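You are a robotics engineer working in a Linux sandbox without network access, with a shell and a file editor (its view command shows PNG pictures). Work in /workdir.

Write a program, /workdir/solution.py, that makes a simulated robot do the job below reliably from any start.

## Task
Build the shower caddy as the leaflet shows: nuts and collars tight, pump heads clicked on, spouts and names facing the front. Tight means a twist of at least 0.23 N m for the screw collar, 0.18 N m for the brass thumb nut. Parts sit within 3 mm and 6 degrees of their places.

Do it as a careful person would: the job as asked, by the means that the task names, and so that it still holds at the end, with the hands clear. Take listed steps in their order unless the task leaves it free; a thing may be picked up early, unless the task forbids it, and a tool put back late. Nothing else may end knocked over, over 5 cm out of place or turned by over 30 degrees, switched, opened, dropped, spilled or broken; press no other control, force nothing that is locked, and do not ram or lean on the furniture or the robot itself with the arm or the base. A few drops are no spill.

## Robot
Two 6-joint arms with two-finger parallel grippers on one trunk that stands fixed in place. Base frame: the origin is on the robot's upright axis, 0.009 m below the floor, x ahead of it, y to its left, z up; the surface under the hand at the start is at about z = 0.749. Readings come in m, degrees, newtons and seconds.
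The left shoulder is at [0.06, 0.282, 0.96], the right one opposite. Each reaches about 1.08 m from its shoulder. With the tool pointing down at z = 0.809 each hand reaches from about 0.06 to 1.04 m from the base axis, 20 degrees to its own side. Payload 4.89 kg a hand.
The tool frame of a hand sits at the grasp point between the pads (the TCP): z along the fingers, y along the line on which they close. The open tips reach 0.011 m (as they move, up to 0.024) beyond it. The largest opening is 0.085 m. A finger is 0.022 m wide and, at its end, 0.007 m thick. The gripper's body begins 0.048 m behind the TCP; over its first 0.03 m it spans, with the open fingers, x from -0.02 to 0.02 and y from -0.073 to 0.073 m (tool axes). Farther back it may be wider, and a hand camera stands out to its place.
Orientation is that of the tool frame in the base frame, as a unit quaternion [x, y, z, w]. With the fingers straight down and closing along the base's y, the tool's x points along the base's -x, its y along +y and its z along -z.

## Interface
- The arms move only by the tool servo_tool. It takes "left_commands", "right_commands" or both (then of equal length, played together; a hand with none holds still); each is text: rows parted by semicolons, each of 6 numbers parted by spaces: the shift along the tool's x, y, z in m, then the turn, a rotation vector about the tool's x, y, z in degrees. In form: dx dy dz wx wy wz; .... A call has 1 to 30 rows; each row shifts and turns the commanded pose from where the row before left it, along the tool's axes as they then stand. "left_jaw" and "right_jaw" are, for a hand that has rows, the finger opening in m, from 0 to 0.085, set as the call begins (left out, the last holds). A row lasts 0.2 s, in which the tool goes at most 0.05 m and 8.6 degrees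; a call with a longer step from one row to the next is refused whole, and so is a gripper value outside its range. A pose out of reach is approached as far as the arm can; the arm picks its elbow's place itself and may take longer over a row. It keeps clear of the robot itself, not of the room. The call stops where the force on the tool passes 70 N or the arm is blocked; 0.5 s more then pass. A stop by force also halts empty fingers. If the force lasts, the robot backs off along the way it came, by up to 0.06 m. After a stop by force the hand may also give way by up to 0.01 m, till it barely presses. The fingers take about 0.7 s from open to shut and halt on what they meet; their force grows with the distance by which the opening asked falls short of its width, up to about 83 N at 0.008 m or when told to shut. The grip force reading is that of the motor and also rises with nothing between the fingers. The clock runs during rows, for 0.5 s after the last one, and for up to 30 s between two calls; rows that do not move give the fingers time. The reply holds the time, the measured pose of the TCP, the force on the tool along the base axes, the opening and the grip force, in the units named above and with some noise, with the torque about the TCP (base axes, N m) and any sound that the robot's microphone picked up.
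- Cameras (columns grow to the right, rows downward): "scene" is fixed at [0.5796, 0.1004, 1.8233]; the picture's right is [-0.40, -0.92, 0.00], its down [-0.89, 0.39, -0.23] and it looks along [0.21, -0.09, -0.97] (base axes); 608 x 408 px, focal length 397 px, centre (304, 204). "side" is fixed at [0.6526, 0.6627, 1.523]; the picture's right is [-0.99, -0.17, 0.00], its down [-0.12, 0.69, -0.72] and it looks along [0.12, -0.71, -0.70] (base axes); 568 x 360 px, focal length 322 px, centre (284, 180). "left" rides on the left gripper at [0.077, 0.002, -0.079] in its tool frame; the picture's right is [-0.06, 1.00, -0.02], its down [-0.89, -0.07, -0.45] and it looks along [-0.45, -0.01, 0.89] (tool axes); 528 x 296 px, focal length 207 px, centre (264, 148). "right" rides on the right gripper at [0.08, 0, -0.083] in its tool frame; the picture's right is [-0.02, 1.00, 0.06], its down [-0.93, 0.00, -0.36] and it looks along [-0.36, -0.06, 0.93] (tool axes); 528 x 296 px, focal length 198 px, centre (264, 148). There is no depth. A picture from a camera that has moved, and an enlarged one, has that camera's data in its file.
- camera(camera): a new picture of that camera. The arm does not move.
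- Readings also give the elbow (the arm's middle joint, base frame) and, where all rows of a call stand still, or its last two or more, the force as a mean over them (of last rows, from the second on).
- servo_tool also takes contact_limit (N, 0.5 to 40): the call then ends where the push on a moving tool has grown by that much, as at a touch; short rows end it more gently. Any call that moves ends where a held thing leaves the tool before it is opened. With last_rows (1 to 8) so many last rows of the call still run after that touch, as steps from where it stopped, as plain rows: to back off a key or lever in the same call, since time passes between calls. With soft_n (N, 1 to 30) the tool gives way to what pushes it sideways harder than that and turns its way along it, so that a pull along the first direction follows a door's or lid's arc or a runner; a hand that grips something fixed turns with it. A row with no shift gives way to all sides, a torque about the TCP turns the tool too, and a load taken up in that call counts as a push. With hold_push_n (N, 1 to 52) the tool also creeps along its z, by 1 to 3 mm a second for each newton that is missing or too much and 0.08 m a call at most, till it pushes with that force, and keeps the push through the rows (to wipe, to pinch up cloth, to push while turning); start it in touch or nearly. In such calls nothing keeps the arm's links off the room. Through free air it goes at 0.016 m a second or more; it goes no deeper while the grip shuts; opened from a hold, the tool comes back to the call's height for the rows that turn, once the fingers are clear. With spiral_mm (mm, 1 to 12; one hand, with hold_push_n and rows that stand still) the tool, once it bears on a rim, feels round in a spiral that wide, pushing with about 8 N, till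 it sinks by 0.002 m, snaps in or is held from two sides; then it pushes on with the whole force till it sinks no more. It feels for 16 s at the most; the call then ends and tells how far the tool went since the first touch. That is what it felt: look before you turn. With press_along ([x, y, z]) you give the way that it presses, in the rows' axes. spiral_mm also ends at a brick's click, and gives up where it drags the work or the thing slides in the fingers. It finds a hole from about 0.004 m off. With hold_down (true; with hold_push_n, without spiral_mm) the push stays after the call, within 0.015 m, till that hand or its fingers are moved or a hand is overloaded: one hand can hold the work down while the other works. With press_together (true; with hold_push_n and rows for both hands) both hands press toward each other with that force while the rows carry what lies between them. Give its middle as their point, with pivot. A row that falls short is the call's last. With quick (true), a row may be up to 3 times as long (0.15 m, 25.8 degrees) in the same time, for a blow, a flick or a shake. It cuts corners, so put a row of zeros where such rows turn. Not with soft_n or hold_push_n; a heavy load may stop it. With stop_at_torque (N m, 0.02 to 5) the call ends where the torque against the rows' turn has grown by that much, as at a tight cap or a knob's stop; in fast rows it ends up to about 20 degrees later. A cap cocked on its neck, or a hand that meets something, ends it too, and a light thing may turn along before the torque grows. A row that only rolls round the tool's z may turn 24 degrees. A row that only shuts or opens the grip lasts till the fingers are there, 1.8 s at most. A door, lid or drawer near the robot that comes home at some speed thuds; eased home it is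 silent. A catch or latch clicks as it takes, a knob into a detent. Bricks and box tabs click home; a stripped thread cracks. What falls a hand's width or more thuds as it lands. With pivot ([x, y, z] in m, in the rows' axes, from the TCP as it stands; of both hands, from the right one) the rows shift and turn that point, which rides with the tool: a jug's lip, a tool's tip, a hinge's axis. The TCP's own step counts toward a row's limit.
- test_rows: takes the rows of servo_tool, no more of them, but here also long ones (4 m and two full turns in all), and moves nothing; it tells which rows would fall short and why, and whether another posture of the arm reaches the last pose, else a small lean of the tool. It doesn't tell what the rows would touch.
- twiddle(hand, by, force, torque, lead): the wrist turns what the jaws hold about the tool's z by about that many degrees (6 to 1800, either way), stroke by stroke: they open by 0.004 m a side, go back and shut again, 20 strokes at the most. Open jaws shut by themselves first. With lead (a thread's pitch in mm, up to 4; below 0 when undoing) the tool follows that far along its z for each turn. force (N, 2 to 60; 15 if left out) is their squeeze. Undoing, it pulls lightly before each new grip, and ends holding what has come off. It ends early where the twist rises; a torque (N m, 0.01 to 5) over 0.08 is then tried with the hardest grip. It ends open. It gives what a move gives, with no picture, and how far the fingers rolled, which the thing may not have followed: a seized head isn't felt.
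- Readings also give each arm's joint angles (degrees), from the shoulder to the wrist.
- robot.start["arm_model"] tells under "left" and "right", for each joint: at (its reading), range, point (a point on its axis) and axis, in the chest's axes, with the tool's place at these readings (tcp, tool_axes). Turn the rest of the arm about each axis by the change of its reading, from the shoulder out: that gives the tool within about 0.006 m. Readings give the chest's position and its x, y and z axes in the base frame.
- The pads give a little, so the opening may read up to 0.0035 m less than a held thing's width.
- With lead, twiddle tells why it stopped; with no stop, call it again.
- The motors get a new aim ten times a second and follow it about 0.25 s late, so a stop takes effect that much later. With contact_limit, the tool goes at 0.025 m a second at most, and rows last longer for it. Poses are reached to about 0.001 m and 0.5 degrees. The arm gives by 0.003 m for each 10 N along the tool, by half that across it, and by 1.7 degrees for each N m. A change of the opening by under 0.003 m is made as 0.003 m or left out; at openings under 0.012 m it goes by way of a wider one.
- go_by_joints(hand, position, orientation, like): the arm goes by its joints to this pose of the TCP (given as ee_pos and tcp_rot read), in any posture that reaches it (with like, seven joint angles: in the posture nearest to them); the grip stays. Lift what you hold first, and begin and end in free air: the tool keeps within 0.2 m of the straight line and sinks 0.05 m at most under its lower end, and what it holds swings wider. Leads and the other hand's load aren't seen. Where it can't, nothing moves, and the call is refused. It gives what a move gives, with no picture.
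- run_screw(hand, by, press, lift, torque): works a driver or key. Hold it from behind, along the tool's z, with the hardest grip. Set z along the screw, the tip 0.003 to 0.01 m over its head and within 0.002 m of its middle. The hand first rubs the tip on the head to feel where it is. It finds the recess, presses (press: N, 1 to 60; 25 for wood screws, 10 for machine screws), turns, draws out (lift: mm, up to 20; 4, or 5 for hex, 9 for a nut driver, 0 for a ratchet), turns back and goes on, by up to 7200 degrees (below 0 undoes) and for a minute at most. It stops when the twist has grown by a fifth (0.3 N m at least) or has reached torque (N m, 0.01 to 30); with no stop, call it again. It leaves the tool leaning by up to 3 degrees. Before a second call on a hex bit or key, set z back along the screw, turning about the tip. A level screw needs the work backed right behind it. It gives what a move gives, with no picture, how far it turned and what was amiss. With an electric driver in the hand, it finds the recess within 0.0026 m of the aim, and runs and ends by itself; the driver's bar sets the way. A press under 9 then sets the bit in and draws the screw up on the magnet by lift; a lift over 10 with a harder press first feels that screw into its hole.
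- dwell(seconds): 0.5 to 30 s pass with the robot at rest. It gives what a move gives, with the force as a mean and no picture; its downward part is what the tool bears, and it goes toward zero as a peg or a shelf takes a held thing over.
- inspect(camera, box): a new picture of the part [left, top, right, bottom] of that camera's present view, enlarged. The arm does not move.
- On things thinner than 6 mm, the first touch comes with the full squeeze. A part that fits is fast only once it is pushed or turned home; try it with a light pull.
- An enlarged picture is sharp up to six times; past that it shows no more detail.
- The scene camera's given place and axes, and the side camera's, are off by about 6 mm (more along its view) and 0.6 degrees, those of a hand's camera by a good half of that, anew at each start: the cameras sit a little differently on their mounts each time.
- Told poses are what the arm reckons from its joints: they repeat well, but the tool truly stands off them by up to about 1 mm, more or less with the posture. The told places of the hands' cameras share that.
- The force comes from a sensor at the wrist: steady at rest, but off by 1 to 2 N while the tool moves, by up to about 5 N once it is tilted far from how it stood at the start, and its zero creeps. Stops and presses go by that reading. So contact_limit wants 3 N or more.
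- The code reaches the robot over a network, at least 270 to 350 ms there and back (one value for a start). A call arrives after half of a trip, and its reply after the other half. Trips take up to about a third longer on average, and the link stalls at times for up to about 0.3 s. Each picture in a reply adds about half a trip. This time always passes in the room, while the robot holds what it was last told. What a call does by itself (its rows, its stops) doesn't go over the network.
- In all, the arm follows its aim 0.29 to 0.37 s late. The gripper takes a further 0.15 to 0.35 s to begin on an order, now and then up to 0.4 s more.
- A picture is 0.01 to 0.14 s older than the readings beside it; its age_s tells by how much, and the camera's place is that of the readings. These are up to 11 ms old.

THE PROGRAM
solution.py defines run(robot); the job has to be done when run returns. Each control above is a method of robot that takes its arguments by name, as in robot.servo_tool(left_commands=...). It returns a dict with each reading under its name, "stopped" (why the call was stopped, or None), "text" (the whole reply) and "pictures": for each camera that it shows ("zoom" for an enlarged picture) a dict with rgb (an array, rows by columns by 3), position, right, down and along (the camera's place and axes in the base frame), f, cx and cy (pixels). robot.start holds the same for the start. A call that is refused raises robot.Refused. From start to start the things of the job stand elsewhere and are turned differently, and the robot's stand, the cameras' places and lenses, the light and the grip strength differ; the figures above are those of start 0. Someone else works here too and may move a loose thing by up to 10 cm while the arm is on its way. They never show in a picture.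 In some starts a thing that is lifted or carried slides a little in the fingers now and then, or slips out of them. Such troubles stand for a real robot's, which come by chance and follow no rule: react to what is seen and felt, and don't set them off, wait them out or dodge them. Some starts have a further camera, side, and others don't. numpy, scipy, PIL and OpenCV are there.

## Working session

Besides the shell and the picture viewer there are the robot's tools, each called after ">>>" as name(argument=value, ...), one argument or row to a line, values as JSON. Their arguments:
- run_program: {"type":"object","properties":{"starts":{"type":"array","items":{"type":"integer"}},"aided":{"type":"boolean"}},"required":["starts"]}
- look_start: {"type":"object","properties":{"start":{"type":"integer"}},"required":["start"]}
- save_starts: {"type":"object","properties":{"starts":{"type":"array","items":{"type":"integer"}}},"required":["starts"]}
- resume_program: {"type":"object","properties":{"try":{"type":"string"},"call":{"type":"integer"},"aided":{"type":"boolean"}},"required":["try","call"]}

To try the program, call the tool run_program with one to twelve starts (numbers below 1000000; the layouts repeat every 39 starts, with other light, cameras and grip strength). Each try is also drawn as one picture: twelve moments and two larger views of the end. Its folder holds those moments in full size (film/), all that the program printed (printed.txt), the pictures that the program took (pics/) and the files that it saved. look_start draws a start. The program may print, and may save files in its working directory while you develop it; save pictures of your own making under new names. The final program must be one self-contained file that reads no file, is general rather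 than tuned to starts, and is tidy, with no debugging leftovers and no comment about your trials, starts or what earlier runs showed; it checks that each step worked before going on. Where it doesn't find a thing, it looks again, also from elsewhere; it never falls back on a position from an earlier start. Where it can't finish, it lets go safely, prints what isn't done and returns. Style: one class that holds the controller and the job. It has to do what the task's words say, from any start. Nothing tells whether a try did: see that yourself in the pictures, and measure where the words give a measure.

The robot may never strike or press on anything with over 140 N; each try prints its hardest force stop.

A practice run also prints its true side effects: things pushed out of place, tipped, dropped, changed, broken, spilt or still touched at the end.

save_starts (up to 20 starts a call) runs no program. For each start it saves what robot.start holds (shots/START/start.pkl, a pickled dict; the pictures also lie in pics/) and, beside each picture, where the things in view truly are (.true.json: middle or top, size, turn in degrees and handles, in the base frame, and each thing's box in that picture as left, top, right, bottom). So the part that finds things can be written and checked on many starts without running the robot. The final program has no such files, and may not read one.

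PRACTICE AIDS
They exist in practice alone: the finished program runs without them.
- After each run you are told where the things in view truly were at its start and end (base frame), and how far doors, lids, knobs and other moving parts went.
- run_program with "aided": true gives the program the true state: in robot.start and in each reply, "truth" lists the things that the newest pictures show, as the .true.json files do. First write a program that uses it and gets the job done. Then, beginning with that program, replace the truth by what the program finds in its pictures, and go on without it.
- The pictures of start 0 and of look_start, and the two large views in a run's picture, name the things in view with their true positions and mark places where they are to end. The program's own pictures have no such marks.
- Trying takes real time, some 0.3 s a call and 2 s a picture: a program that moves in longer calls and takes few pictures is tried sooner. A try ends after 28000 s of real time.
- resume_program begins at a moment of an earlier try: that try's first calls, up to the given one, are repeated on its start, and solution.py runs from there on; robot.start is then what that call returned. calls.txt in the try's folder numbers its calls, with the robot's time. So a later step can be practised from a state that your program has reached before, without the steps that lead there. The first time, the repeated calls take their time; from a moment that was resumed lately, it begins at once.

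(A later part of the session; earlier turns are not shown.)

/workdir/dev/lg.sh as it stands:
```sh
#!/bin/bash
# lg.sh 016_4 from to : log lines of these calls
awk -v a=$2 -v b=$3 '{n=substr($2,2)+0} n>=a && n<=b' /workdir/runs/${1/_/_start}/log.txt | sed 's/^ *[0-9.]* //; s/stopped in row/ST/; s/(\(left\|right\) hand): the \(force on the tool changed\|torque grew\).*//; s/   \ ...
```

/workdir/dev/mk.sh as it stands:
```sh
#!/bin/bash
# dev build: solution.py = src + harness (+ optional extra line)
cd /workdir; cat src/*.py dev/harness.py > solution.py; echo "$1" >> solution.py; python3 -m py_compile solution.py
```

```bash
cd /workdir/dev; grep -n "!!!\|== STEP nut" ../runs/047_start201/log.txt | cut -c1-150; ./lg.sh 047_201 228 330 150 | grep -v "conta=" | head -110
```

```text
275: 425.3 #227 == STEP nut None [-126.   28.  118.] real 732 cpu 59
380: 800.1 #324 !!! screw RuntimeError('the nut does not get tight')
389: 829.3 #358 == STEP nut None [-126.   28.  118.] real 1500 cpu 67
413: 886.6 #380 == STEP nut None [126.  28. 118.] real 1582 cpu 69
745:1563.2 #666 !!! take RuntimeError('the head was not gripped: it is not between the fingers')
#228 r 24 [420.7 -598.3 1104.3] F [0.2 0.2 -0.4] T 0.0 0.03 0.0 gap 50.4 0 e109 s-46
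#229 l 23 left_=0.0385 [778.5 459.2 811.3] F [0.4 -0.1 -0.1] T 0.01 0.04 0.01 gap 38.9 0 e95 s-4
#231 l 4 [790.2 400.2 810.8] F [0.7 -0.2 -0.5] T 0.02 0.08 0.01 gap 38.9 0 e93 s1
#232 fit nut brass 0.87 [794.3 401.1 743.9] h0.5 t0.0 moved [-0.1 -0.2 0.9] [-0. 0. 0.1] [232, 230]
#233 l 4 [789.8 400.3 791.7] F [0.7 -0.4 -0.3] T 0.04 0.09 0.02 gap 38.9 0 e93 s1
#234 feel False [-0.7 0.3 0.1]
#235 l 1 left_=0.019 [788.8 400.4 771.9] F [0.8 -0.5 0. ] T 0.06 0.11 0.02 gap 24.0 54 e94 s1
#236 l 17 [891.7 11.9 910. ] F [0.7 0. -0.8] T -0.02 0.09 0.01 gap 24.0 53 e38 s-6
#238 l 4 [913.7 66.7 908.2] F [1.1 -0.9 -1. ] T 0.09 0.13 0.01 gap 24.0 53 e39 s-10
#239 grip nut 0.72 foot [-0.1 -0. 0.1] [0. 0.2 -0. ]
#239 fit plate light 0.71 [910.5 -57.3 848.4] h-93.7 t0.1 moved [-0.7 2.2 1.6] [0. -0. 0.] [239, 237]
#240 l 1 [913.9 68.9 903.3] F [1. -0.5 -0.5] T 0.04 0.14 0.01 gap 24.0 53 e40 s-10
#241 feel True [0.9 -0.4 11.2]
#242 feel True [0.1 -0.4 10.3]
#243 l 2 [912.4 69.9 900. ] F [1.1 -0.2 -1.6] T -0.01 0.09 -0.02 gap 24.0 53 e40 s-10
#244 feel True [-0.4 0.8 12.4]
#245 feel True [-0.3 0.2 12.3]
#246 l 2 [913.8 69. 901.6] F [1.3 -0.3 -1.1] T -0.01 0.16 -0.01 gap 24.0 54 e40 s-10
#247 feel True [0.7 -0.6 11.4]
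#248 feel True [0.4 -0.5 1.3]
#248 SEEK True [1.1 -1.2 0.4] [-0.2 0. -0. ]
#249 l 1 left_=0.033 [913.5 69.3 891.1] F [1.1 -0.5 -1. ] T 0.05 0.11 0.0 gap 32.9 0 e41 s-10
#250 l 3 [913.2 68.6 930.8] F [1.4 -1.1 -1.5] T 0.11 0.15 0.02 gap 32.9 0 e37 s-10
#252 l 4 [888.9 13.4 930.4] F [1.3 -0.2 -0.6] T -0.01 0.18 -0.01 gap 32.9 0 e37 s-6
#253 fit nut brass 0.84 [920.2 65.8 860.4] h-93.9 t0.1 moved [1.6 -0.8 0. ] [0. 0. -0.2] [251, 253]
#253 SCREW left tilt -30 arc 140
#254 l 13 left_=0.0325 [872. 102. 919.1] F [0.1 -0.2 0.8] T -0.01 0.03 -0.04 gap 32.9 0 e51 s62
#256 l 4 [915. 61.1 918.3] F [0.3 0.1 0.4] T -0.04 0.04 -0.03 gap 32.9 0 e25 s65
#257 fit nut brass 0.77 [919.8 65.5 860.7] h-93.8 t0.1 moved [-0.5 -0.4 0.2] [-0. -0. 0.2] [257, 255]
#258 l 3 [915.5 60.6 900.8] F [0.3 0. 0.8] T -0.04 0.06 -0.02 gap 32.9 0 e27 s65
#259 feel False [-0.3 -0.2 -0.2]
#260 l 19 stop_=0.3 left_=0.021 [920.1 73.5 888.8] F [-4. 0.8 2.6] T -0.02 0.31 -0.07 gap 24.5 36 e25 s-87
#261 l 13 quick=1 left_=0.0325 [914.8 60.3 886.5] F [0.7 -0.1 0.8] T -0.02 0.11 -0.01 gap 32.4 0 e28 s65
#262 l 19 stop_=0.3 left_=0.0215 [920.5 72.8 886.3] F [-7.2 3.5 0.4] T -0.06 0.23 -0.04 gap 24.0 25 e23 s-87
#263 l 14 quick=1 left_=0.0325 [916.1 59.4 887.1] F [0.2 -0.3 0.5] T -0.01 0.02 -0.04 gap 31.9 0 e28 s65
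#264 l 19 stop_=0.3 left_=0.0213 [918.8 72.8 886.5] F [5.9 2.4 -1.2] T -0.07 0.19 0.03 gap 24.0 26 e26 s-87
#265 l 13 quick=1 left_=0.0325 [914.5 59.2 887.2] F [0.4 0.2 0.8] T -0.06 0.07 -0.04 gap 32.9 0 e27 s65
#266 l 19 stop_=0.3 left_=0.0213 [919.2 73.3 887.1] F [-2.9 -1.2 1.2] T -0.07 0.19 -0.04 gap 24.5 27 e25 s-88
#267 l 14 quick=1 left_=0.0325 [915.6 61.4 886.4] F [0.4 0. 1.2] T -0.05 0.08 -0.04 gap 32.4 0 e28 s65
#268 l 19 stop_=0.3 left_=0.0214 [919. 71.7 886.5] F [-7.3 4.8 0.9] T -0.02 0.27 -0.01 gap 24.5 27 e24 s-87
#269 l 14 quick=1 left_=0.0325 [916.9 58.6 886. ] F [0.7 -0.5 0.7] T 0.03 0.11 0.01 gap 32.4 0 e28 s65
#270 l 19 stop_=0.3 left_=0.0215 [918.8 73.3 885.9] F [7.9 0.1 0.8] T -0.03 0.0 0.04 gap 24.5 32 e27 s-87
#271 l 13 quick=1 left_=0.0325 [913.2 59.3 884.2] F [0.2 -0.6 1. ] T 0.03 0.04 -0.01 gap 32.4 0 e29 s64
#272 l 19 stop_=0.3 left_=0.0215 [919.3 75.4 884. ] F [-6.8 2.2 1.3] T -0.01 0.18 -0.07 gap 24.5 27 e26 s-88
#273 l 14 quick=1 left_=0.0325 [916. 59.8 885.2] F [0.2 -0.3 0.1] T 0.03 0.0 -0.04 gap 32.4 0 e28 s65
#274 l 19 stop_=0.3 left_=0.0215 [919.8 73.9 884.9] F [1.4 3.6 2.4] T -0.05 0.18 0.04 gap 23.5 25 e25 s-87
#275 l 14 quick=1 left_=0.0325 [914.5 58.5 883.8] F [0.6 0.1 0.3] T -0.03 0.06 -0.02 gap 32.9 0 e28 s65
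#276 l 19 stop_=0.3 left_=0.0214 [919.8 75.2 883.8] F [7.5 -1. 0.8] T -0.08 0.2 0.05 gap 24.0 26 e27 s-87
#277 l 13 quick=1 left_=0.0325 [914.5 60.7 883.4] F [0.1 -0.1 0.6] T -0.01 0.0 -0.05 gap 31.9 0 e28 s65
#278 l 19 stop_=0.3 left_=0.0214 [919.9 74.8 882.8] F [-0.2 5.3 0.5] T 0.1 0.41 -0.02 gap 24.5 35 e27 s-88
#279 l 14 quick=1 left_=0.0325 [914.6 58.1 884.2] F [0.2 0.1 0.3] T -0.02 0.0 -0.05 gap 32.4 0 e28 s65
#280 l 19 stop_=0.3 left_=0.0215 [920.9 76.8 884.3] F [4.6 3.2 1.7] T 0.0 0.06 0.04 gap 24.0 24 e25 s-87
#281 l 13 quick=1 left_=0.0325 [913.2 57.8 883. ] F [0.2 -0.2 0.8] T -0.01 0.03 -0.03 gap 31.9 0 e29 s65
#282 l 19 stop_=0.3 left_=0.0212 [920.1 77.8 883.4] F [0.2 6.6 0.7] T -0.02 -0.04 0.01 gap 24.5 34 e25 s-88
#283 l 14 quick=1 left_=0.0325 [914.5 56.9 883. ] F [0. -0.2 0.2] T 0.01 -0.02 -0.05 gap 33.1 0 e28 s65
#284 l 19 stop_=0.3 left_=0.0215 [919.1 77.5 883.2] F [6.4 3. -0.6] T 0.06 0.26 0.03 gap 24.0 25 e27 s-87
#285 l 13 quick=1 left_=0.0325 [912.7 58.2 882.8] F [0.3 -0.2 0.7] T 0.0 0.02 -0.02 gap 31.9 0 e30 s65
#286 l 19 stop_=0.3 left_=0.0214 [920.9 78. 882.7] F [-0.8 8. 0.8] T 0.06 0.15 -0.01 gap 24.5 26 e23 s-88
#287 l 14 quick=1 left_=0.0325 [914.3 57. 882.3] F [0.2 -0.7 0.2] T 0.09 0.0 0.0 gap 32.4 1 e28 s65
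#288 l 19 stop_=0.3 left_=0.0214 [920. 79.1 882.7] F [6. 8.1 0.3] T 0.03 0.04 0.04 gap 23.5 26 e27 s-87
#289 l 13 quick=1 left_=0.0325 [911.8 56.2 881.5] F [-0.1 -0.4 0.4] T 0.03 -0.03 -0.03 gap 31.9 0 e30 s64
#290 l 19 stop_=0.3 left_=0.0213 [921.8 82. 881.7] F [3.6 8.5 -0.2] T -0.05 0.09 0.04 gap 24.0 26 e24 s-88
#291 l 14 quick=1 left_=0.0325 [912.7 56.8 881.8] F [-0.3 0.1 0.2] T -0.01 -0.07 -0.07 gap 32.4 0 e29 s65
#292 l 19 stop_=0.3 left_=0.0214 [921.9 82.2 882.3] F [3.1 13. 0.2] T 0.03 0.1 0.05 gap 23.5 25 e25 s-87
#293 l 13 quick=1 left_=0.0325 [911.9 53.6 882.2] F [-2.2 0. 0.9] T 0.03 0.06 0.03 gap 31.9 1 e29 s65
#294 l 19 stop_=0.3 left_=0.0213 [921.4 84.7 882.4] F [5.6 9. 1.3] T 0.01 0.08 0.06 gap 24.5 27 e26 s-88
#295 l 13 quick=1 left_=0.0325 [911.6 55.8 880.7] F [-0.2 -0.3 0.8] T 0.01 -0.03 -0.04 gap 32.4 0 e30 s65
#296 l 19 stop_=0.3 left_=0.0214 [922.3 84.1 881.2] F [6.9 13.3 0.4] T 0.09 0.13 0.07 gap 24.0 23 e24 s-88
#297 l 14 quick=1 left_=0.0325 [911.4 53.4 880.7] F [-3.1 0.7 -0.4] T -0.01 0.03 0.03 gap 32.4 2 e28 s65
#298 l 19 stop_=0.3 left_=0.0211 [921.2 86.5 881.3] F [5.7 11.6 -0.3] T 0.11 0.11 0.09 gap 23.5 24 e26 s-87
#299 l 13 quick=1 left_=0.0325 [911.9 54.1 881.7] F [-1.7 0.2 -1. ] T -0.05 0.06 0.01 gap 33.1 1 e29 s65
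#300 l 19 stop_=0.3 left_=0.0209 [920.9 84.8 882.3] F [5. 9.1 1.2] T 0.03 -0.02 0.08 gap 23.5 33 e26 s-88
#301 l 14 quick=1 left_=0.0325 [911.5 54.4 881.7] F [-1.3 0. 0.8] T 0.03 -0.01 -0.01 gap 32.9 1 e29 s65
#302 l 19 stop_=0.3 left_=0.0215 [922. 84.3 881.7] F [4.2 9.3 1.7] T -0.08 0.18 0.05 gap 23.5 20 e25 s-88
#303 l 14 quick=1 left_=0.0325 [911.9 55.6 880.8] F [0.3 -0.3 0.9] T -0.01 0.06 -0.03 gap 31.9 0 e29 s65
#304 l 19 stop_=0.3 left_=0.0205 [922.8 84.9 881.1] F [4.5 13.8 0.6] T 0.2 -0.01 0.04 gap 24.5 44 e25 s-88
#305 l 13 quick=1 left_=0.0325 [910.4 53.1 880.3] F [-4.2 0.6 0.7] T 0.03 0.13 0.11 gap 32.4 2 e28 s65
#306 l 19 stop_=0.3 left_=0.0215 [923.4 87.7 880.6] F [4.2 13.4 -0.3] T 0.04 0.09 0.08 gap 24.0 25 e27 s-88
#307 l 13 quick=1 left_=0.0325 [911.6 53.4 880.7] F [1. -0.1 0.1] T 0.01 0.09 0.01 gap 32.9 0 e30 s64
#308 l 19 stop_=0.3 left_=0.0214 [920.7 86.4 881.5] F [5.5 12.3 -0.1] T 0.17 0.14 0.09 gap 24.5 26 e26 s-89
#309 l 14 quick=1 left_=0.0325 [911.4 54.6 881.3] F [-3.5 2.1 0.3] T 0.02 0.06 0.06 gap 32.4 2 e29 s65
#310 l 19 stop_=0.3 left_=0.0214 [922.9 84.9 881.8] F [5.5 11.7 1.3] T 0.0 0.15 0.09 gap 23.5 25 e24 s-87
#311 l 13 quick=1 left_=0.0325 [912.2 54.1 880.7] F [-1.6 -0.1 1.2] T 0.01 0.04 0.01 gap 31.9 0 e29 s64
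#312 l 19 stop_=0.3 left_=0.0213 [920.6 85.5 881. ] F [8.4 12.8 1.1] T 0.07 0.11 0.11 gap 24.5 28 e27 s-88
#313 l 14 quick=1 left_=0.0325 [911.1 53.4 880.8] F [-4.1 1.8 1.1] T 0.14 0.14 0.14 gap 32.9 3 e28 s65
#314 l 19 stop_=0.3 left_=0.0214 [922.3 84.6 880.9] F [1.7 11.6 -1.2] T 0.1 0.1 -0.02 gap 24.0 23 e25 s-88
#315 l 14 quick=1 left_=0.0325 [912.2 55.1 882.4] F [0. -0.5 0.3] T 0.05 -0.01 -0.04 gap 31.9 0 e29 s65
#316 l 19 stop_=0.3 left_=0.021 [921.8 84.7 882.5] F [3. 13.8 1.2] T 0.06 0.12 0.05 gap 24.5 39 e26 s-88
#317 l 13 quick=1 left_=0.0325 [911.5 52.6 880.4] F [-2.8 0.4 1. ] T 0.03 0.08 0.06 gap 33.1 1 e28 s65
#318 l 1 left_=0.0421 [912.3 53.5 880.4] F [0.3 -1.1 0.6] T 0.11 0.04 0.02 gap 42.5 0 e29 s64
#319 l 3 [912.1 53.1 911.4] F [0.2 0.1 0.1] T 0.0 0.0 -0.06 gap 42.5 0 e26 s64
#321 l 4 [868.6 94.6 911.1] F [1.3 0. 0.4] T 0.0 0.14 0.02 gap 42.5 0 e51 s63
#322 fit nut brass 0.17 [920.3 68.7 854.8] h-94.0 t0.1 moved [0.5 3.3 0.3] [-0. 0. -0.2] [320, 322]
#323 l 11 [854.3 -34. 1002.5] F [0.7 -0.4 -0.1] T 0.05 0.09 0.01 gap 42.5 0 e10 s22
#324 FOLLOW [0.7 2.1 0. ] [-0. -0. -0.5]
#324 !!! screw RuntimeError('the nut does not get tight')
#325 l 1 left_=0.0515 [854.1 -33.8 1002.8] F [0.9 -0.2 -0.1] T 0.02 0.13 0.0 gap 51.6 1 e10 s22
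#326 l 3 [853.7 -33.2 1017.7] F [0.6 0.1 -0.2] T -0.01 0.07 -0.01 gap 51.1 0 e1 s22 left hand out of reach, approached as far as the arm can: row 2 (r
#327 l 16 left_=0.085 right=0.085 [658.7 169.3 1080.6] F [-0.1 -0.3 0.2] T 0.07 -0.03 -0.01 gap 85.2 0 e67 s10
```

```bash
cd /workdir/dev; cat > t50.py <<'E'
import re,glob,numpy as np,collections
H=collections.Counter()
for d in sorted(glob.glob('/workdir/runs/0[2-4]*_start*/log.txt')):
    if int(d.split('/')[-2][:3])<25: continue
    t=open(d).read()
    for m in re.finditer(r'(?s) SCREW (\w+) tilt (\S+) arc (\d+)(.*?)FOLLOW ([^\n]*)\n([^\n]*)',t):
        name=re.search(r'fit (\w+)',m[4])[1]
        F=[np.hypot(*map(float,x.split()[:2])) for x in re.findall(r'stop_=.*? F \[(.*?)\]',m[4])]
        if not F: continue
        H[name,int(max(F)//2*2)]+=1
        if max(F)>9 or '!!!' in m[6]: print(d.split('/')[-2],name,m[1],m[2],m[3],len(F),' '.join('%.0f'%f for f in F),'|',m[5],'!!!' in m[6])
print(sorted(H.items()))
E
python3 t50.py | cut -c1-200
```

```text
028_start19 nut right -20 160 13 4 5 6 4 7 7 8 9 9 8 8 8 2 | [-1.2 -1.3  0. ] [ 0.  -0.  -0.4] False
028_start6 nut left -25 160 25 2 5 5 7 5 9 4 10 11 10 9 8 11 12 9 8 11 10 10 12 10 11 8 9 2 | [-0.1  2.8  0. ] [-0.   0.   0.2] False
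028_start69 nut left -50 100 24 7 7 9 7 6 8 4 5 11 1 11 5 9 4 3 8 4 5 10 8 4 7 3 2 | [-1.1  0.7 -0. ] [-0.   0.   0.1] False
034_start100 nut right -10 150 14 2 2 3 6 5 5 1 3 4 10 2 6 5 1 | [-0.6 -0.1  0. ] [-0.  -0.  -0.4] False
034_start89 nut right -25 130 19 1 6 1 7 1 12 5 7 4 12 4 14 3 5 3 6 2 6 4 | [-0.3  0.7  0. ] [-0.   0.  -0.2] False
038_start178 nut right -10 150 14 4 5 6 4 10 7 10 4 11 7 9 6 8 1 | [-0.4 -0.9  0. ] [ 0.   0.  -0.3] False
047_start200 nut left -35 130 19 6 3 3 3 2 17 3 2 6 6 1 1 6 3 3 5 3 2 4 | [0.1 0.4 0. ] [-0.  -0.  -0.2] False
047_start201 nut left -30 140 29 4 8 6 3 9 8 7 4 8 5 6 7 7 8 10 9 13 11 15 13 10 10 15 14 13 13 15 12 14 | [0.7 2.1 0. ] [-0.  -0.  -0.5] True
047_start206 nut right -25 130 19 4 1 3 9 6 5 6 4 5 4 4 3 5 6 1 5 4 2 2 | [-0.1  0.8  0. ] [ 0.  -0.  -0.4] False
[(('collar', 0), 88), (('collar', 2), 71), (('collar', 4), 4), (('nut', 2), 41), (('nut', 4), 45), (('nut', 6), 14), (('nut', 8), 12), (('nut', 10), 3), (('nut', 12), 1), (('nut', 14), 1), (('nut', 16
```

```bash
cd /workdir/dev; timeout 550 python3 sim.py looks/c1.pkl 2>&1 | tail -5 | cut -c1-200; ./mk.sh
```

```text
1 t532 cpu18 (853,-27,-79) (853,-27,-79) tra:r0(3) bot:l-10(5) bot:l-20(11) bot:l-40(21) pla:l25(19) nut:l0(1) ~l0/300 nut:r-10(5) ~r0/300 pum:r-25(13) pum:r-20(11) pum:r-15(8) col:l-10(9) ~l0/300 col
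```

>>> run_program(
  starts=[210,211,212,213,214,215,216,217],
)

```text
start 210: the program ran to its end; ended at 1378 s after 636 calls; force stops 0; side effects: none; picture: runs/050_start210/film.png
truly, at the start (base frame, m): caddy base middle [0.878, -0.048, 0.81], turned -103.0 degrees; green caddy bottle middle [0.832, 0.295, 0.806], turned 115.0 degrees; dip tube pump middle [0.859, -0.294, 0.824], turned 126.0 degrees; green name plate middle [0.77, -0.301, 0.766], turned -113.0 degrees; orange caddy bottle middle [0.849, 0.171, 0.806], turned -128.0 degrees; dip tube pump middle [0.883, -0.341, 0.824], turned -177.0 degrees; orange name plate middle [0.709, -0.45, 0.766], turned 68.0 degrees; pink caddy bottle middle [0.896, 0.376, 0.806], turned -107.0 degrees; dip tube pump middle [0.907, -0.389, 0.824], turned 177.0 degrees; pink name plate middle [0.74, -0.376, 0.766], turned 68.0 degrees; lock plate middle [0.73, -0.017, 0.763], turned 100.0 degrees; white drip tray middle [0.646, -0.001, 0.755], turned -86.0 degrees; screw collar middle [0.691, 0.307, 0.754], turned 16.0 degrees; pump head middle [0.682, 0.2, 0.756], turned -83.0 degrees; screw collar middle [0.749, 0.263, 0.754], turned 98.0 degrees; pump head middle [0.766, 0.212, 0.756], turned -111.0 degrees
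truly, at the end (base frame, m): caddy base middle [0.853, -0.042, 0.81], turned -84.0 degrees; green caddy bottle middle [0.872, 0.029, 0.813], turned 96.0 degrees; dip tube pump middle [0.872, 0.029, 0.84], turned 178.0 degrees; green name plate middle [0.789, 0.02, 0.767], turned -83.0 degrees; orange caddy bottle middle [0.879, -0.039, 0.813], turned -84.0 degrees; dip tube pump middle [0.88, -0.039, 0.84], turned -151.0 degrees; orange name plate middle [0.797, -0.049, 0.767], turned -84.0 degrees; pink caddy bottle middle [0.887, -0.107, 0.813], turned -84.0 degrees; dip tube pump middle [0.887, -0.107, 0.84], turned -146.0 degrees; pink name plate middle [0.804, -0.116, 0.767], turned -84.0 degrees; lock plate middle [0.88, -0.04, 0.852], turned 97.0 degrees; white drip tray middle [0.829, -0.044, 0.762], turned -84.0 degrees; screw collar middle [0.879, -0.039, 0.871], turned 164.0 degrees; pump head middle [0.871, -0.109, 0.907], turned -84.0 degrees; screw collar middle [0.887, -0.107, 0.871], turned -78.0 degrees; pump head middle [0.864, -0.041, 0.907], turned -83.0 degrees
The caddy is built.

start 211: the program ran to its end; ended at 1456 s after 645 calls; force stops 0; side effects: none; picture: runs/050_start211/film.png
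truly, at the start (base frame, m): caddy base middle [0.892, 0.145, 0.805], turned -89.0 degrees; green caddy bottle middle [0.754, 0.608, 0.801], turned 31.0 degrees; dip tube pump middle [0.925, -0.151, 0.821], turned 25.0 degrees; green name plate middle [0.835, -0.103, 0.756], turned -96.0 degrees; orange caddy bottle middle [0.88, 0.529, 0.801], turned 6.0 degrees; dip tube pump middle [0.94, -0.209, 0.821], turned 2.0 degrees; orange name plate middle [0.826, -0.192, 0.756], turned 84.0 degrees; pink caddy bottle middle [0.9, 0.428, 0.801], turned -58.0 degrees; dip tube pump middle [0.955, -0.266, 0.821], turned -146.0 degrees; pink name plate middle [0.816, -0.281, 0.756], turned -96.0 degrees; lock plate middle [0.737, 0.1, 0.75], turned -78.0 degrees; white drip tray middle [0.663, 0.096, 0.744], turned -81.0 degrees; screw collar middle [0.748, -0.138, 0.743], turned -106.0 degrees; pump head middle [0.781, 0.449, 0.745], turned 23.0 degrees; screw collar middle [0.701, 0.278, 0.743], turned 108.0 degrees; pump head middle [0.749, 0.326, 0.745], turned 119.0 degrees
truly, at the end (base frame, m): caddy base middle [0.869, 0.119, 0.805], turned -84.0 degrees; green caddy bottle middle [0.891, 0.198, 0.809], turned 5.0 degrees; dip tube pump middle [0.892, 0.197, 0.838], turned 51.0 degrees; green name plate middle [0.798, 0.188, 0.757], turned -84.0 degrees; orange caddy bottle middle [0.899, 0.123, 0.809], turned 6.0 degrees; dip tube pump middle [0.898, 0.122, 0.838], turned 31.0 degrees; orange name plate middle [0.806, 0.113, 0.757], turned -84.0 degrees; pink caddy bottle middle [0.907, 0.048, 0.809], turned -85.0 degrees; dip tube pump middle [0.907, 0.048, 0.838], turned -138.0 degrees; pink name plate middle [0.814, 0.038, 0.757], turned -84.0 degrees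; lock plate middle [0.899, 0.123, 0.852], turned -84.0 degrees; white drip tray middle [0.842, 0.117, 0.752], turned -84.0 degrees; screw collar middle [0.907, 0.048, 0.873], turned -168.0 degrees; pump head middle [0.875, 0.195, 0.914], turned -84.0 degrees; screw collar middle [0.899, 0.123, 0.874], turned -50.0 degrees; pump head middle [0.89, 0.046, 0.914], turned -84.0 degrees
Mishap: the head is not where it should be
The caddy is built.

start 212: the program ran to its end; ended at 1536 s after 649 calls; force stops 0; side effects: none; picture: runs/050_start212/film.png
truly, at the start (base frame, m): caddy base middle [0.904, 0.088, 0.804], turned -99.0 degrees; green caddy bottle middle [0.835, 0.319, 0.801], turned -68.0 degrees; dip tube pump middle [0.913, -0.215, 0.818], turned 110.0 degrees; green name plate middle [0.822, -0.176, 0.76], turned -80.0 degrees; orange caddy bottle middle [0.976, 0.42, 0.801], turned -116.0 degrees; dip tube pump middle [0.941, -0.261, 0.818], turned -83.0 degrees; orange name plate middle [0.836, -0.255, 0.76], turned 100.0 degrees; pink caddy bottle middle [0.928, 0.332, 0.801], turned 89.0 degrees; dip tube pump middle [0.968, -0.306, 0.818], turned -10.0 degrees; pink name plate middle [0.849, -0.335, 0.76], turned -80.0 degrees; lock plate middle [0.778, 0.041, 0.757], turned 101.0 degrees; white drip tray middle [0.71, -0.068, 0.75], turned -84.0 degrees; screw collar middle [0.686, 0.142, 0.748], turned -61.0 degrees; pump head middle [0.74, 0.253, 0.75], turned -53.0 degrees; screw collar middle [0.844, 0.429, 0.748], turned -104.0 degrees; pump head middle [0.742, 0.317, 0.75], turned 17.0 degrees
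truly, at the end (base frame, m): caddy base middle [0.902, 0.086, 0.804], turned -99.0 degrees; green caddy bottle middle [0.939, 0.149, 0.807], turned -99.0 degrees; dip tube pump middle [0.939, 0.149, 0.834], turned 148.0 degrees; green name plate middle [0.857, 0.162, 0.761], turned -100.0 degrees; orange caddy bottle middle [0.928, 0.081, 0.807], turned -99.0 degrees; dip tube pump middle [0.928, 0.082, 0.834], turned -61.0 degrees; orange name plate middle [0.846, 0.096, 0.761], turned -99.0 degrees; pink caddy bottle middle [0.918, 0.015, 0.807], turned 81.0 degrees; dip tube pump middle [0.918, 0.016, 0.834], turned 28.0 degrees; pink name plate middle [0.836, 0.028, 0.761], turned -99.0 degrees; lock plate middle [0.928, 0.083, 0.847], turned 81.0 degrees; white drip tray middle [0.877, 0.09, 0.756], turned -99.0 degrees; screw collar middle [0.918, 0.015, 0.865], turned 157.0 degrees; pump head middle [0.903, 0.018, 0.901], turned -99.0 degrees; screw collar middle [0.939, 0.149, 0.865], turned 118.0 degrees; pump head middle [0.913, 0.084, 0.901], turned -99.0 degrees
The caddy is built.

start 213: the program ran to its end; ended at 1796 s after 849 calls; force stops 0; side effects: none; picture: runs/050_start213/film.png
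truly, at the start (base frame, m): caddy base middle [0.876, 0.13, 0.804], turned 97.0 degrees; green caddy bottle middle [0.824, 0.465, 0.801], turned -31.0 degrees; dip tube pump middle [0.919, -0.108, 0.818], turned 28.0 degrees; green name plate middle [0.861, -0.29, 0.763], turned -82.0 degrees; orange caddy bottle middle [0.818, 0.32, 0.801], turned -41.0 degrees; dip tube pump middle [0.918, -0.159, 0.818], turned -97.0 degrees; orange name plate middle [0.871, -0.367, 0.763], turned 98.0 degrees; pink caddy bottle middle [0.903, 0.341, 0.801], turned 42.0 degrees; dip tube pump middle [0.917, -0.21, 0.818], turned -103.0 degrees; pink name plate middle [0.85, -0.214, 0.763], turned -82.0 degrees; lock plate middle [0.711, 0.075, 0.759], turned 86.0 degrees; white drip tray middle [0.623, -0.009, 0.752], turned -92.0 degrees; screw collar middle [0.632, 0.283, 0.751], turned -45.0 degrees; pump head middle [0.742, 0.267, 0.753], turned 170.0 degrees; screw collar middle [0.719, 0.314, 0.751], turned -121.0 degrees; pump head middle [0.623, 0.344, 0.753], turned -83.0 degrees
truly, at the end (base frame, m): caddy base middle [0.836, 0.098, 0.804], turned -83.0 degrees; green caddy bottle middle [0.854, 0.166, 0.808], turned 5.0 degrees; dip tube pump middle [0.854, 0.166, 0.833], turned 39.0 degrees; green name plate middle [0.775, 0.157, 0.764], turned -83.0 degrees; orange caddy bottle middle [0.861, 0.101, 0.808], turned 6.0 degrees; dip tube pump middle [0.861, 0.101, 0.833], turned -62.0 degrees; orange name plate middle [0.782, 0.092, 0.764], turned -83.0 degrees; pink caddy bottle middle [0.868, 0.036, 0.808], turned 7.0 degrees; dip tube pump middle [0.868, 0.036, 0.833], turned -127.0 degrees; pink name plate middle [0.79, 0.028, 0.764], turned -84.0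 degrees; lock plate middle [0.862, 0.101, 0.845], turned 97.0 degrees; white drip tray middle [0.813, 0.096, 0.759], turned -84.0 degrees; screw collar middle [0.861, 0.101, 0.863], turned -64.0 degrees; pump head middle [0.853, 0.034, 0.898], turned -84.0 degrees; screw collar middle [0.854, 0.166, 0.863], turned -126.0 degrees; pump head middle [0.846, 0.099, 0.898], turned -83.0 degrees
Mishap: the tray has slipped out of the fingers
Mishap: the name has slipped out of the fingers
Mishap: no name is to be seen
Mishap: no name is to be seen
The caddy is built.

start 214: the program ran to its end; ended at 1704 s after 878 calls; force stops 0; side effects: none; picture: runs/050_start214/film.png
truly, at the start (base frame, m): caddy base middle [0.872, 0.025, 0.82], turned -89.0 degrees; green caddy bottle middle [0.931, 0.511, 0.816], turned 13.0 degrees; dip tube pump middle [0.862, -0.208, 0.836], turned 78.0 degrees; green name plate middle [0.732, -0.156, 0.771], turned 80.0 degrees; orange caddy bottle middle [0.85, 0.3, 0.816], turned -176.0 degrees; dip tube pump middle [0.845, -0.265, 0.836], turned -30.0 degrees; orange name plate middle [0.718, -0.244, 0.771], turned -100.0 degrees; pink caddy bottle middle [0.841, 0.383, 0.816], turned -165.0 degrees; dip tube pump middle [0.829, -0.322, 0.836], turned -42.0 degrees; pink name plate middle [0.703, -0.332, 0.771], turned -100.0 degrees; lock plate middle [0.732, 0.065, 0.764], turned -87.0 degrees; white drip tray middle [0.639, -0.015, 0.759], turned 89.0 degrees; screw collar middle [0.653, -0.177, 0.758], turned -112.0 degrees; pump head middle [0.643, 0.251, 0.76], turned -94.0 degrees; screw collar middle [0.679, 0.449, 0.758], turned -77.0 degrees; pump head middle [0.622, 0.336, 0.76], turned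 -91.0 degrees
truly, at the end (base frame, m): caddy base middle [0.872, 0.026, 0.82], turned -90.0 degrees; green caddy bottle middle [0.902, 0.101, 0.823], turned 0.0 degrees; dip tube pump middle [0.903, 0.102, 0.853], turned 114.0 degrees; green name plate middle [0.732, -0.156, 0.771], turned 80.0 degrees; orange caddy bottle middle [0.902, 0.026, 0.823], turned 178.0 degrees; dip tube pump middle [0.902, 0.026, 0.853], turned -12.0 degrees; orange name plate middle [0.718, -0.244, 0.771], turned -100.0 degrees; pink caddy bottle middle [0.902, -0.049, 0.823], turned 179.0 degrees; dip tube pump middle [0.902, -0.049, 0.853], turned -72.0 degrees; pink name plate middle [0.703, -0.332, 0.771], turned -100.0 degrees; lock plate middle [0.902, 0.026, 0.867], turned 90.0 degrees; white drip tray middle [0.845, 0.026, 0.767], turned 90.0 degrees; screw collar middle [0.902, -0.049, 0.888], turned 0.0 degrees; pump head middle [0.643, 0.251, 0.76], turned -94.0 degrees; screw collar middle [0.902, 0.101, 0.888], turned 29.0 degrees; pump head middle [0.622, 0.336, 0.76], turned -91.0 degrees
Mishap: the bottle does not go in
Mishap: the head does not click on
Mishap: the head does not click on
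Mishap: the head does not click on
Mishap: the head does not click on
Mishap: the head does not click on
Mishap: the head does not click on
Not done: head, head, head, green name, orange name, pink name

start 215: the program ran to its end; ended at 1338 s after 638 calls; force stops 0; side effects: none; picture: runs/050_start215/film.png
truly, at the start (base frame, m): caddy base middle [0.903, -0.027, 0.8], turned -69.0 degrees; green caddy bottle middle [0.934, 0.282, 0.797], turned 122.0 degrees; dip tube pump middle [0.786, -0.27, 0.814], turned -42.0 degrees; green name plate middle [0.691, -0.332, 0.758], turned 88.0 degrees; orange caddy bottle middle [0.891, 0.214, 0.797], turned 103.0 degrees; dip tube pump middle [0.825, -0.304, 0.814], turned -128.0 degrees; orange name plate middle [0.693, -0.254, 0.758], turned 88.0 degrees; pink caddy bottle middle [0.751, 0.472, 0.797], turned 103.0 degrees; dip tube pump middle [0.863, -0.337, 0.814], turned 33.0 degrees; pink name plate middle [0.688, -0.409, 0.758], turned 88.0 degrees; lock plate middle [0.687, -0.078, 0.754], turned 94.0 degrees; white drip tray middle [0.622, 0.064, 0.748], turned -93.0 degrees; screw collar middle [0.797, 0.22, 0.746], turned -86.0 degrees; pump head middle [0.837, 0.338, 0.748], turned 36.0 degrees; screw collar middle [0.612, -0.216, 0.746], turned -101.0 degrees; pump head middle [0.726, 0.16, 0.748], turned -172.0 degrees
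truly, at the end (base frame, m): caddy base middle [0.829, -0.021, 0.8], turned -83.0 degrees; green caddy bottle middle [0.847, 0.047, 0.803], turned 96.0 degrees; dip tube pump middle [0.847, 0.046, 0.829], turned -27.0 degrees; green name plate middle [0.767, 0.038, 0.759], turned -84.0 degrees; orange caddy bottle middle [0.855, -0.018, 0.803], turned 95.0 degrees; dip tube pump middle [0.855, -0.018, 0.829], turned -69.0 degrees; orange name plate middle [0.775, -0.027, 0.759], turned -83.0 degrees; pink caddy bottle middle [0.862, -0.083, 0.803], turned 97.0 degrees; dip tube pump middle [0.862, -0.083, 0.829], turned 32.0 degrees; pink name plate middle [0.783, -0.092, 0.759], turned -83.0 degrees; lock plate middle [0.854, -0.019, 0.841], turned 97.0 degrees; white drip tray middle [0.806, -0.023, 0.754], turned -83.0 degrees; screw collar middle [0.855, -0.018, 0.859], turned -16.0 degrees; pump head middle [0.84, -0.02, 0.894], turned -83.0 degrees; screw collar middle [0.862, -0.083, 0.859], turned 10.0 degrees; pump head middle [0.847, -0.084, 0.894], turned -83.0 degrees
Mishap: the collar is not where it should be
The caddy is built.

start 216: the program ran to its end; ended at 1601 s after 774 calls; force stops 0; side effects: none; picture: runs/050_start216/film.png
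truly, at the start (base frame, m): caddy base middle [1.005, 0.1, 0.792], turned 92.0 degrees; green caddy bottle middle [0.654, 0.506, 0.789], turned 180.0 degrees; dip tube pump middle [0.923, -0.13, 0.806], turned 120.0 degrees; green name plate middle [0.858, -0.323, 0.75], turned -81.0 degrees; orange caddy bottle middle [0.84, 0.517, 0.789], turned 69.0 degrees; dip tube pump middle [0.938, -0.179, 0.806], turned -74.0 degrees; orange name plate middle [0.835, -0.171, 0.75], turned 99.0 degrees; pink caddy bottle middle [0.958, 0.448, 0.789], turned 57.0 degrees; dip tube pump middle [0.951, -0.228, 0.806], turned 172.0 degrees; pink name plate middle [0.846, -0.247, 0.75], turned 99.0 degrees; lock plate middle [0.808, 0.004, 0.746], turned 91.0 degrees; white drip tray middle [0.704, 0.111, 0.74], turned 90.0 degrees; screw collar middle [0.868, 0.341, 0.739], turned -112.0 degrees; pump head middle [0.777, 0.239, 0.741], turned -90.0 degrees; screw collar middle [0.779, 0.362, 0.739], turned -111.0 degrees; pump head middle [0.923, 0.397, 0.741], turned -147.0 degrees
truly, at the end (base frame, m): caddy base middle [0.725, 0.177, 0.798], turned -96.0 degrees; green caddy bottle middle [0.759, 0.239, 0.804], turned 173.0 degrees; dip tube pump middle [0.923, -0.13, 0.806], turned 120.0 degrees; green name plate middle [0.858, -0.323, 0.75], turned -81.0 degrees; orange caddy bottle middle [0.84, 0.517, 0.789], turned 69.0 degrees; dip tube pump middle [0.938, -0.179, 0.806], turned -74.0 degrees; orange name plate middle [0.835, -0.171, 0.75], turned 99.0 degrees; pink caddy bottle middle [0.958, 0.448, 0.789], turned 57.0 degrees; dip tube pump middle [0.951, -0.228, 0.806], turned 172.0 degrees; pink name plate middle [0.846, -0.247, 0.75], turned 99.0 degrees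; lock plate middle [0.808, 0.004, 0.746], turned 91.0 degrees; white drip tray middle [0.702, 0.182, 0.753], turned 84.0 degrees; screw collar middle [0.709, -0.132, 0.739], turned -143.0 degrees; pump head middle [0.852, 0.36, 0.741], turned -60.0 degrees; screw collar middle [0.779, 0.362, 0.739], turned -111.0 degrees; pump head middle [0.696, 0.384, 0.741], turned -60.0 degrees
Mishap: the bottle does not go in
Mishap: the bottle does not go in
Mishap: the bottle sits askew
Mishap: the bottle sits askew
Mishap: the bottle sits askew
Mishap: the bottle sits askew
Not done: green bottle, orange bottle, pink bottle, plate, nut, nut, pump, pump, pump, collar, collar, collar, head, head, head, green name, orange name, pink name

start 217: the program ran to its end; ended at 1417 s after 618 calls; force stops 0; side effects: none; picture: runs/050_start217/film.png
truly, at the start (base frame, m): caddy base middle [0.904, -0.027, 0.808], turned -85.0 degrees; green caddy bottle middle [0.847, 0.265, 0.804], turned -4.0 degrees; dip tube pump middle [0.875, -0.252, 0.823], turned 88.0 degrees; green name plate middle [0.763, -0.348, 0.761], turned 75.0 degrees; orange caddy bottle middle [1.006, 0.228, 0.804], turned -12.0 degrees; dip tube pump middle [0.885, -0.309, 0.823], turned -134.0 degrees; orange name plate middle [0.719, -0.514, 0.761], turned 75.0 degrees; pink caddy bottle middle [0.74, 0.387, 0.804], turned 130.0 degrees; dip tube pump middle [0.895, -0.365, 0.823], turned 140.0 degrees; pink name plate middle [0.741, -0.431, 0.761], turned 75.0 degrees; lock plate middle [0.751, -0.095, 0.755], turned -84.0 degrees; white drip tray middle [0.652, -0.1, 0.75], turned -84.0 degrees; screw collar middle [0.894, 0.318, 0.748], turned -104.0 degrees; pump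 head middle [0.628, 0.075, 0.75], turned -126.0 degrees; screw collar middle [0.871, 0.158, 0.748], turned -49.0 degrees; pump head middle [0.783, 0.318, 0.75], turned -119.0 degrees
truly, at the end (base frame, m): caddy base middle [0.883, -0.033, 0.808], turned -80.0 degrees; green caddy bottle middle [0.898, 0.043, 0.811], turned 10.0 degrees; dip tube pump middle [0.898, 0.044, 0.84], turned 77.0 degrees; green name plate middle [0.811, 0.028, 0.762], turned -80.0 degrees; orange caddy bottle middle [0.911, -0.027, 0.811], turned 10.0 degrees; dip tube pump middle [0.911, -0.027, 0.84], turned -103.0 degrees; orange name plate middle [0.823, -0.043, 0.762], turned -80.0 degrees; pink caddy bottle middle [0.924, -0.099, 0.811], turned 99.0 degrees; dip tube pump middle [0.924, -0.099, 0.84], turned 163.0 degrees; pink name plate middle [0.836, -0.115, 0.762], turned -80.0 degrees; lock plate middle [0.911, -0.027, 0.853], turned -80.0 degrees; white drip tray middle [0.858, -0.038, 0.757], turned -80.0 degrees; screw collar middle [0.898, 0.043, 0.873], turned -82.0 degrees; pump head middle [0.908, -0.102, 0.912], turned -81.0 degrees; screw collar middle [0.924, -0.099, 0.873], turned 39.0 degrees; pump head middle [0.882, 0.04, 0.912], turned -79.0 degrees
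The caddy is built.
```

```bash
cd /workdir/dev; ./lg.sh 050_216 28 140 170 | grep -v "^#[0-9]* [lr] [0-9]" | head -60
```

```text
#32 LOOK s=0.9280 z=730.5 missing []
#32 BASE [1004. 100.4 730.5] h91.7 t0.0 -> ('[932. 240. 730.5] h105.7 t0.0', ['collar', 'head'], [('left', np.int64(-15)), ('right', np.int64(-45))], np.float64(42.712417
#32 STOP [708. -132. 730.5] h0.0 t0.0
#32 HOVER collar dark [866.7 341.5 729.8] h0.5 t0.0 left tilt 0 closing 90 60 at [0. 0. 7.4] cost 0
#36 fit collar dark 0.86 [867.3 341.4 731.1] h0.7 t0.0 moved [0.6 -0.1 1.3] [0. 0. 0.1] [36, 34]
#38 feel False [0.1 -0.1 0.6]
#41 grip collar 0.83 foot [0.2 0. 0.1] [0.1 0.1 -0. ]
#43 feel True [0.5 0.3 1.7]
#45 STOP [708.7 391.3 730.7] h-60.0 t0.0
#45 HOVER head dark [931.2 384.5 730.3] h-146.5 t0.0 left tilt 10 closing 168.75 168.75 at [0. 0. 11.1] cost 26
#49 fit head dark 0.85 [931.1 384. 730.9] h-147.2 t0.0 moved [0. -0.4 0.6] [-0. -0. -0.7] [49, 47]
#51 feel False [0.2 -0.3 0.1]
#54 grip head 0.74 foot [-0.2 -0. -0.1] [0. -0.1 0.2]
#56 feel True [0.3 0.2 1.6]
#58 BASE [1004. 100.4 730.5] h91.7 t0.0 -> ('[924. 180. 730.8] h98.7 t0.0', [], [('left', np.int64(-15)), ('right', np.int64(-35))], np.float64(0.0))
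#61 fit base light 0.78 [1003.8 100.3 731.4] h91.6 t0.0 moved [-0.3 -0.1 0.9] [0. 0. -0.1] [60, 61]
#70 FOLLOW [-0.4 0.6 -0. ] [0. -0. -0.5]
#70 BASE [923.6 180.6 731.4] h98.2 t0.0 -> ('[924. 140. 731.] h-76.0 t0.0', [], [('left', np.int64(0))], np.float64(42.43409322276136))
#70 HOVER base light [923.6 180.6 731.4] h98.2 t0.0 left tilt 0 closing 90 90 at [0. -1.3 8.8] cost 24
#74 fit base light 0.79 [924.4 181. 731.8] h98.1 t0.0 moved [0.8 0.4 0.4] [0. -0. -0.1] [74, 72]
#76 feel False [-0.2 0.3 -0.1]
#82 feel False [0.4 0.2 10.7]
#86 FOLLOW [0. 0.9 0. ] [0. -0. 0.]
#86 BASE [924. 140.9 731. ] h-76.0 t0.0 -> ('[700. 180. 731.2] h-90.0 t0.0', ['tray', 'head'], [('left', np.int64(-5)), ('right', np.int64(-40))], np.float64(42.807849128
#86 STOP [816. -408. 731.2] h0.0 t0.0
#86 HOVER tray light [703.1 111.3 731.2] h89.8 t0.0 right tilt 0 closing 90 90 at [0. 0. 14.8] cost 1
#91 fit tray light 0.91 [702.6 110.7 731.6] h89.7 t0.0 moved [-0.5 -0.6 0.4] [0. -0. -0.1] [91, 89]
#93 feel False [-0.2 -0.3 0. ]
#94 fit tray light 0.89 [702.7 110.7 731.6] h89.7 t0.0 moved [0.1 0. 0. ] [0. 0. 0.] [94]
#97 grip tray 0.82 foot [0.3 0.1 -0. ] [-0. 0. -0.2]
#99 feel True [-0. -0.6 2.1]
#101 STOP [864.7 367.3 731.3] h-60.0 t0.0
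#101 HOVER head dark [791.2 239.4 730.9] h-90.0 t0.0 left tilt 0 closing 168.75 168.75 at [0. 0. 11.1] cost 0
#106 fit head dark 0.83 [791.6 239.1 731.1] h-90.8 t0.0 moved [0.3 -0.1 0.2] [-0. -0. -0.9] [106, 104]
#108 feel False [-0.5 0.1 -0.2]
#111 grip head 0.76 foot [-0.2 -0. -0.1] [0. -0.2 -0.1]
#113 feel False [0.3 0.1 0.8]
#115 BASE [924. 140.9 731. ] h-76.0 t0.0 -> ('[700. 180. 731.3] h-90.0 t0.0', [], [('left', np.int64(-5)), ('right', np.int64(-40))], np.float64(42.46052802893405))
#119 fit base light 0.82 [923.5 140.5 731.9] h-76.1 t0.0 moved [-0.6 -0.5 0.9] [0. -0. -0.1] [118, 119]
#129 FOLLOW [12.5 0.4 0. ] [0. -0. -1.5]
#129 BASE [712.5 180.4 731.9] h-91.5 t0.0 -> None
#129 == STEP tray None [0. -25.1 6. ] real 524 cpu 92
#129 HOVER tray light [816. -408. 731.3] h0.0 t0.0 right tilt 0 closing 90 270 at [0. 0. 14.8] cost 1
#134 fit tray light 0.94 [815.7 -408.3 731.2] h-0.2 t0.0 moved [-0.3 -0.3 -0.1] [0. -0. -0.2] [134, 132]
#136 feel False [-0.9 0.2 1. ]
#137 fit tray light 0.88 [815.9 -408.3 731.3] h-0.2 t0.0 moved [0.2 -0. 0.1] [0. 0. -0.1] [137]
```

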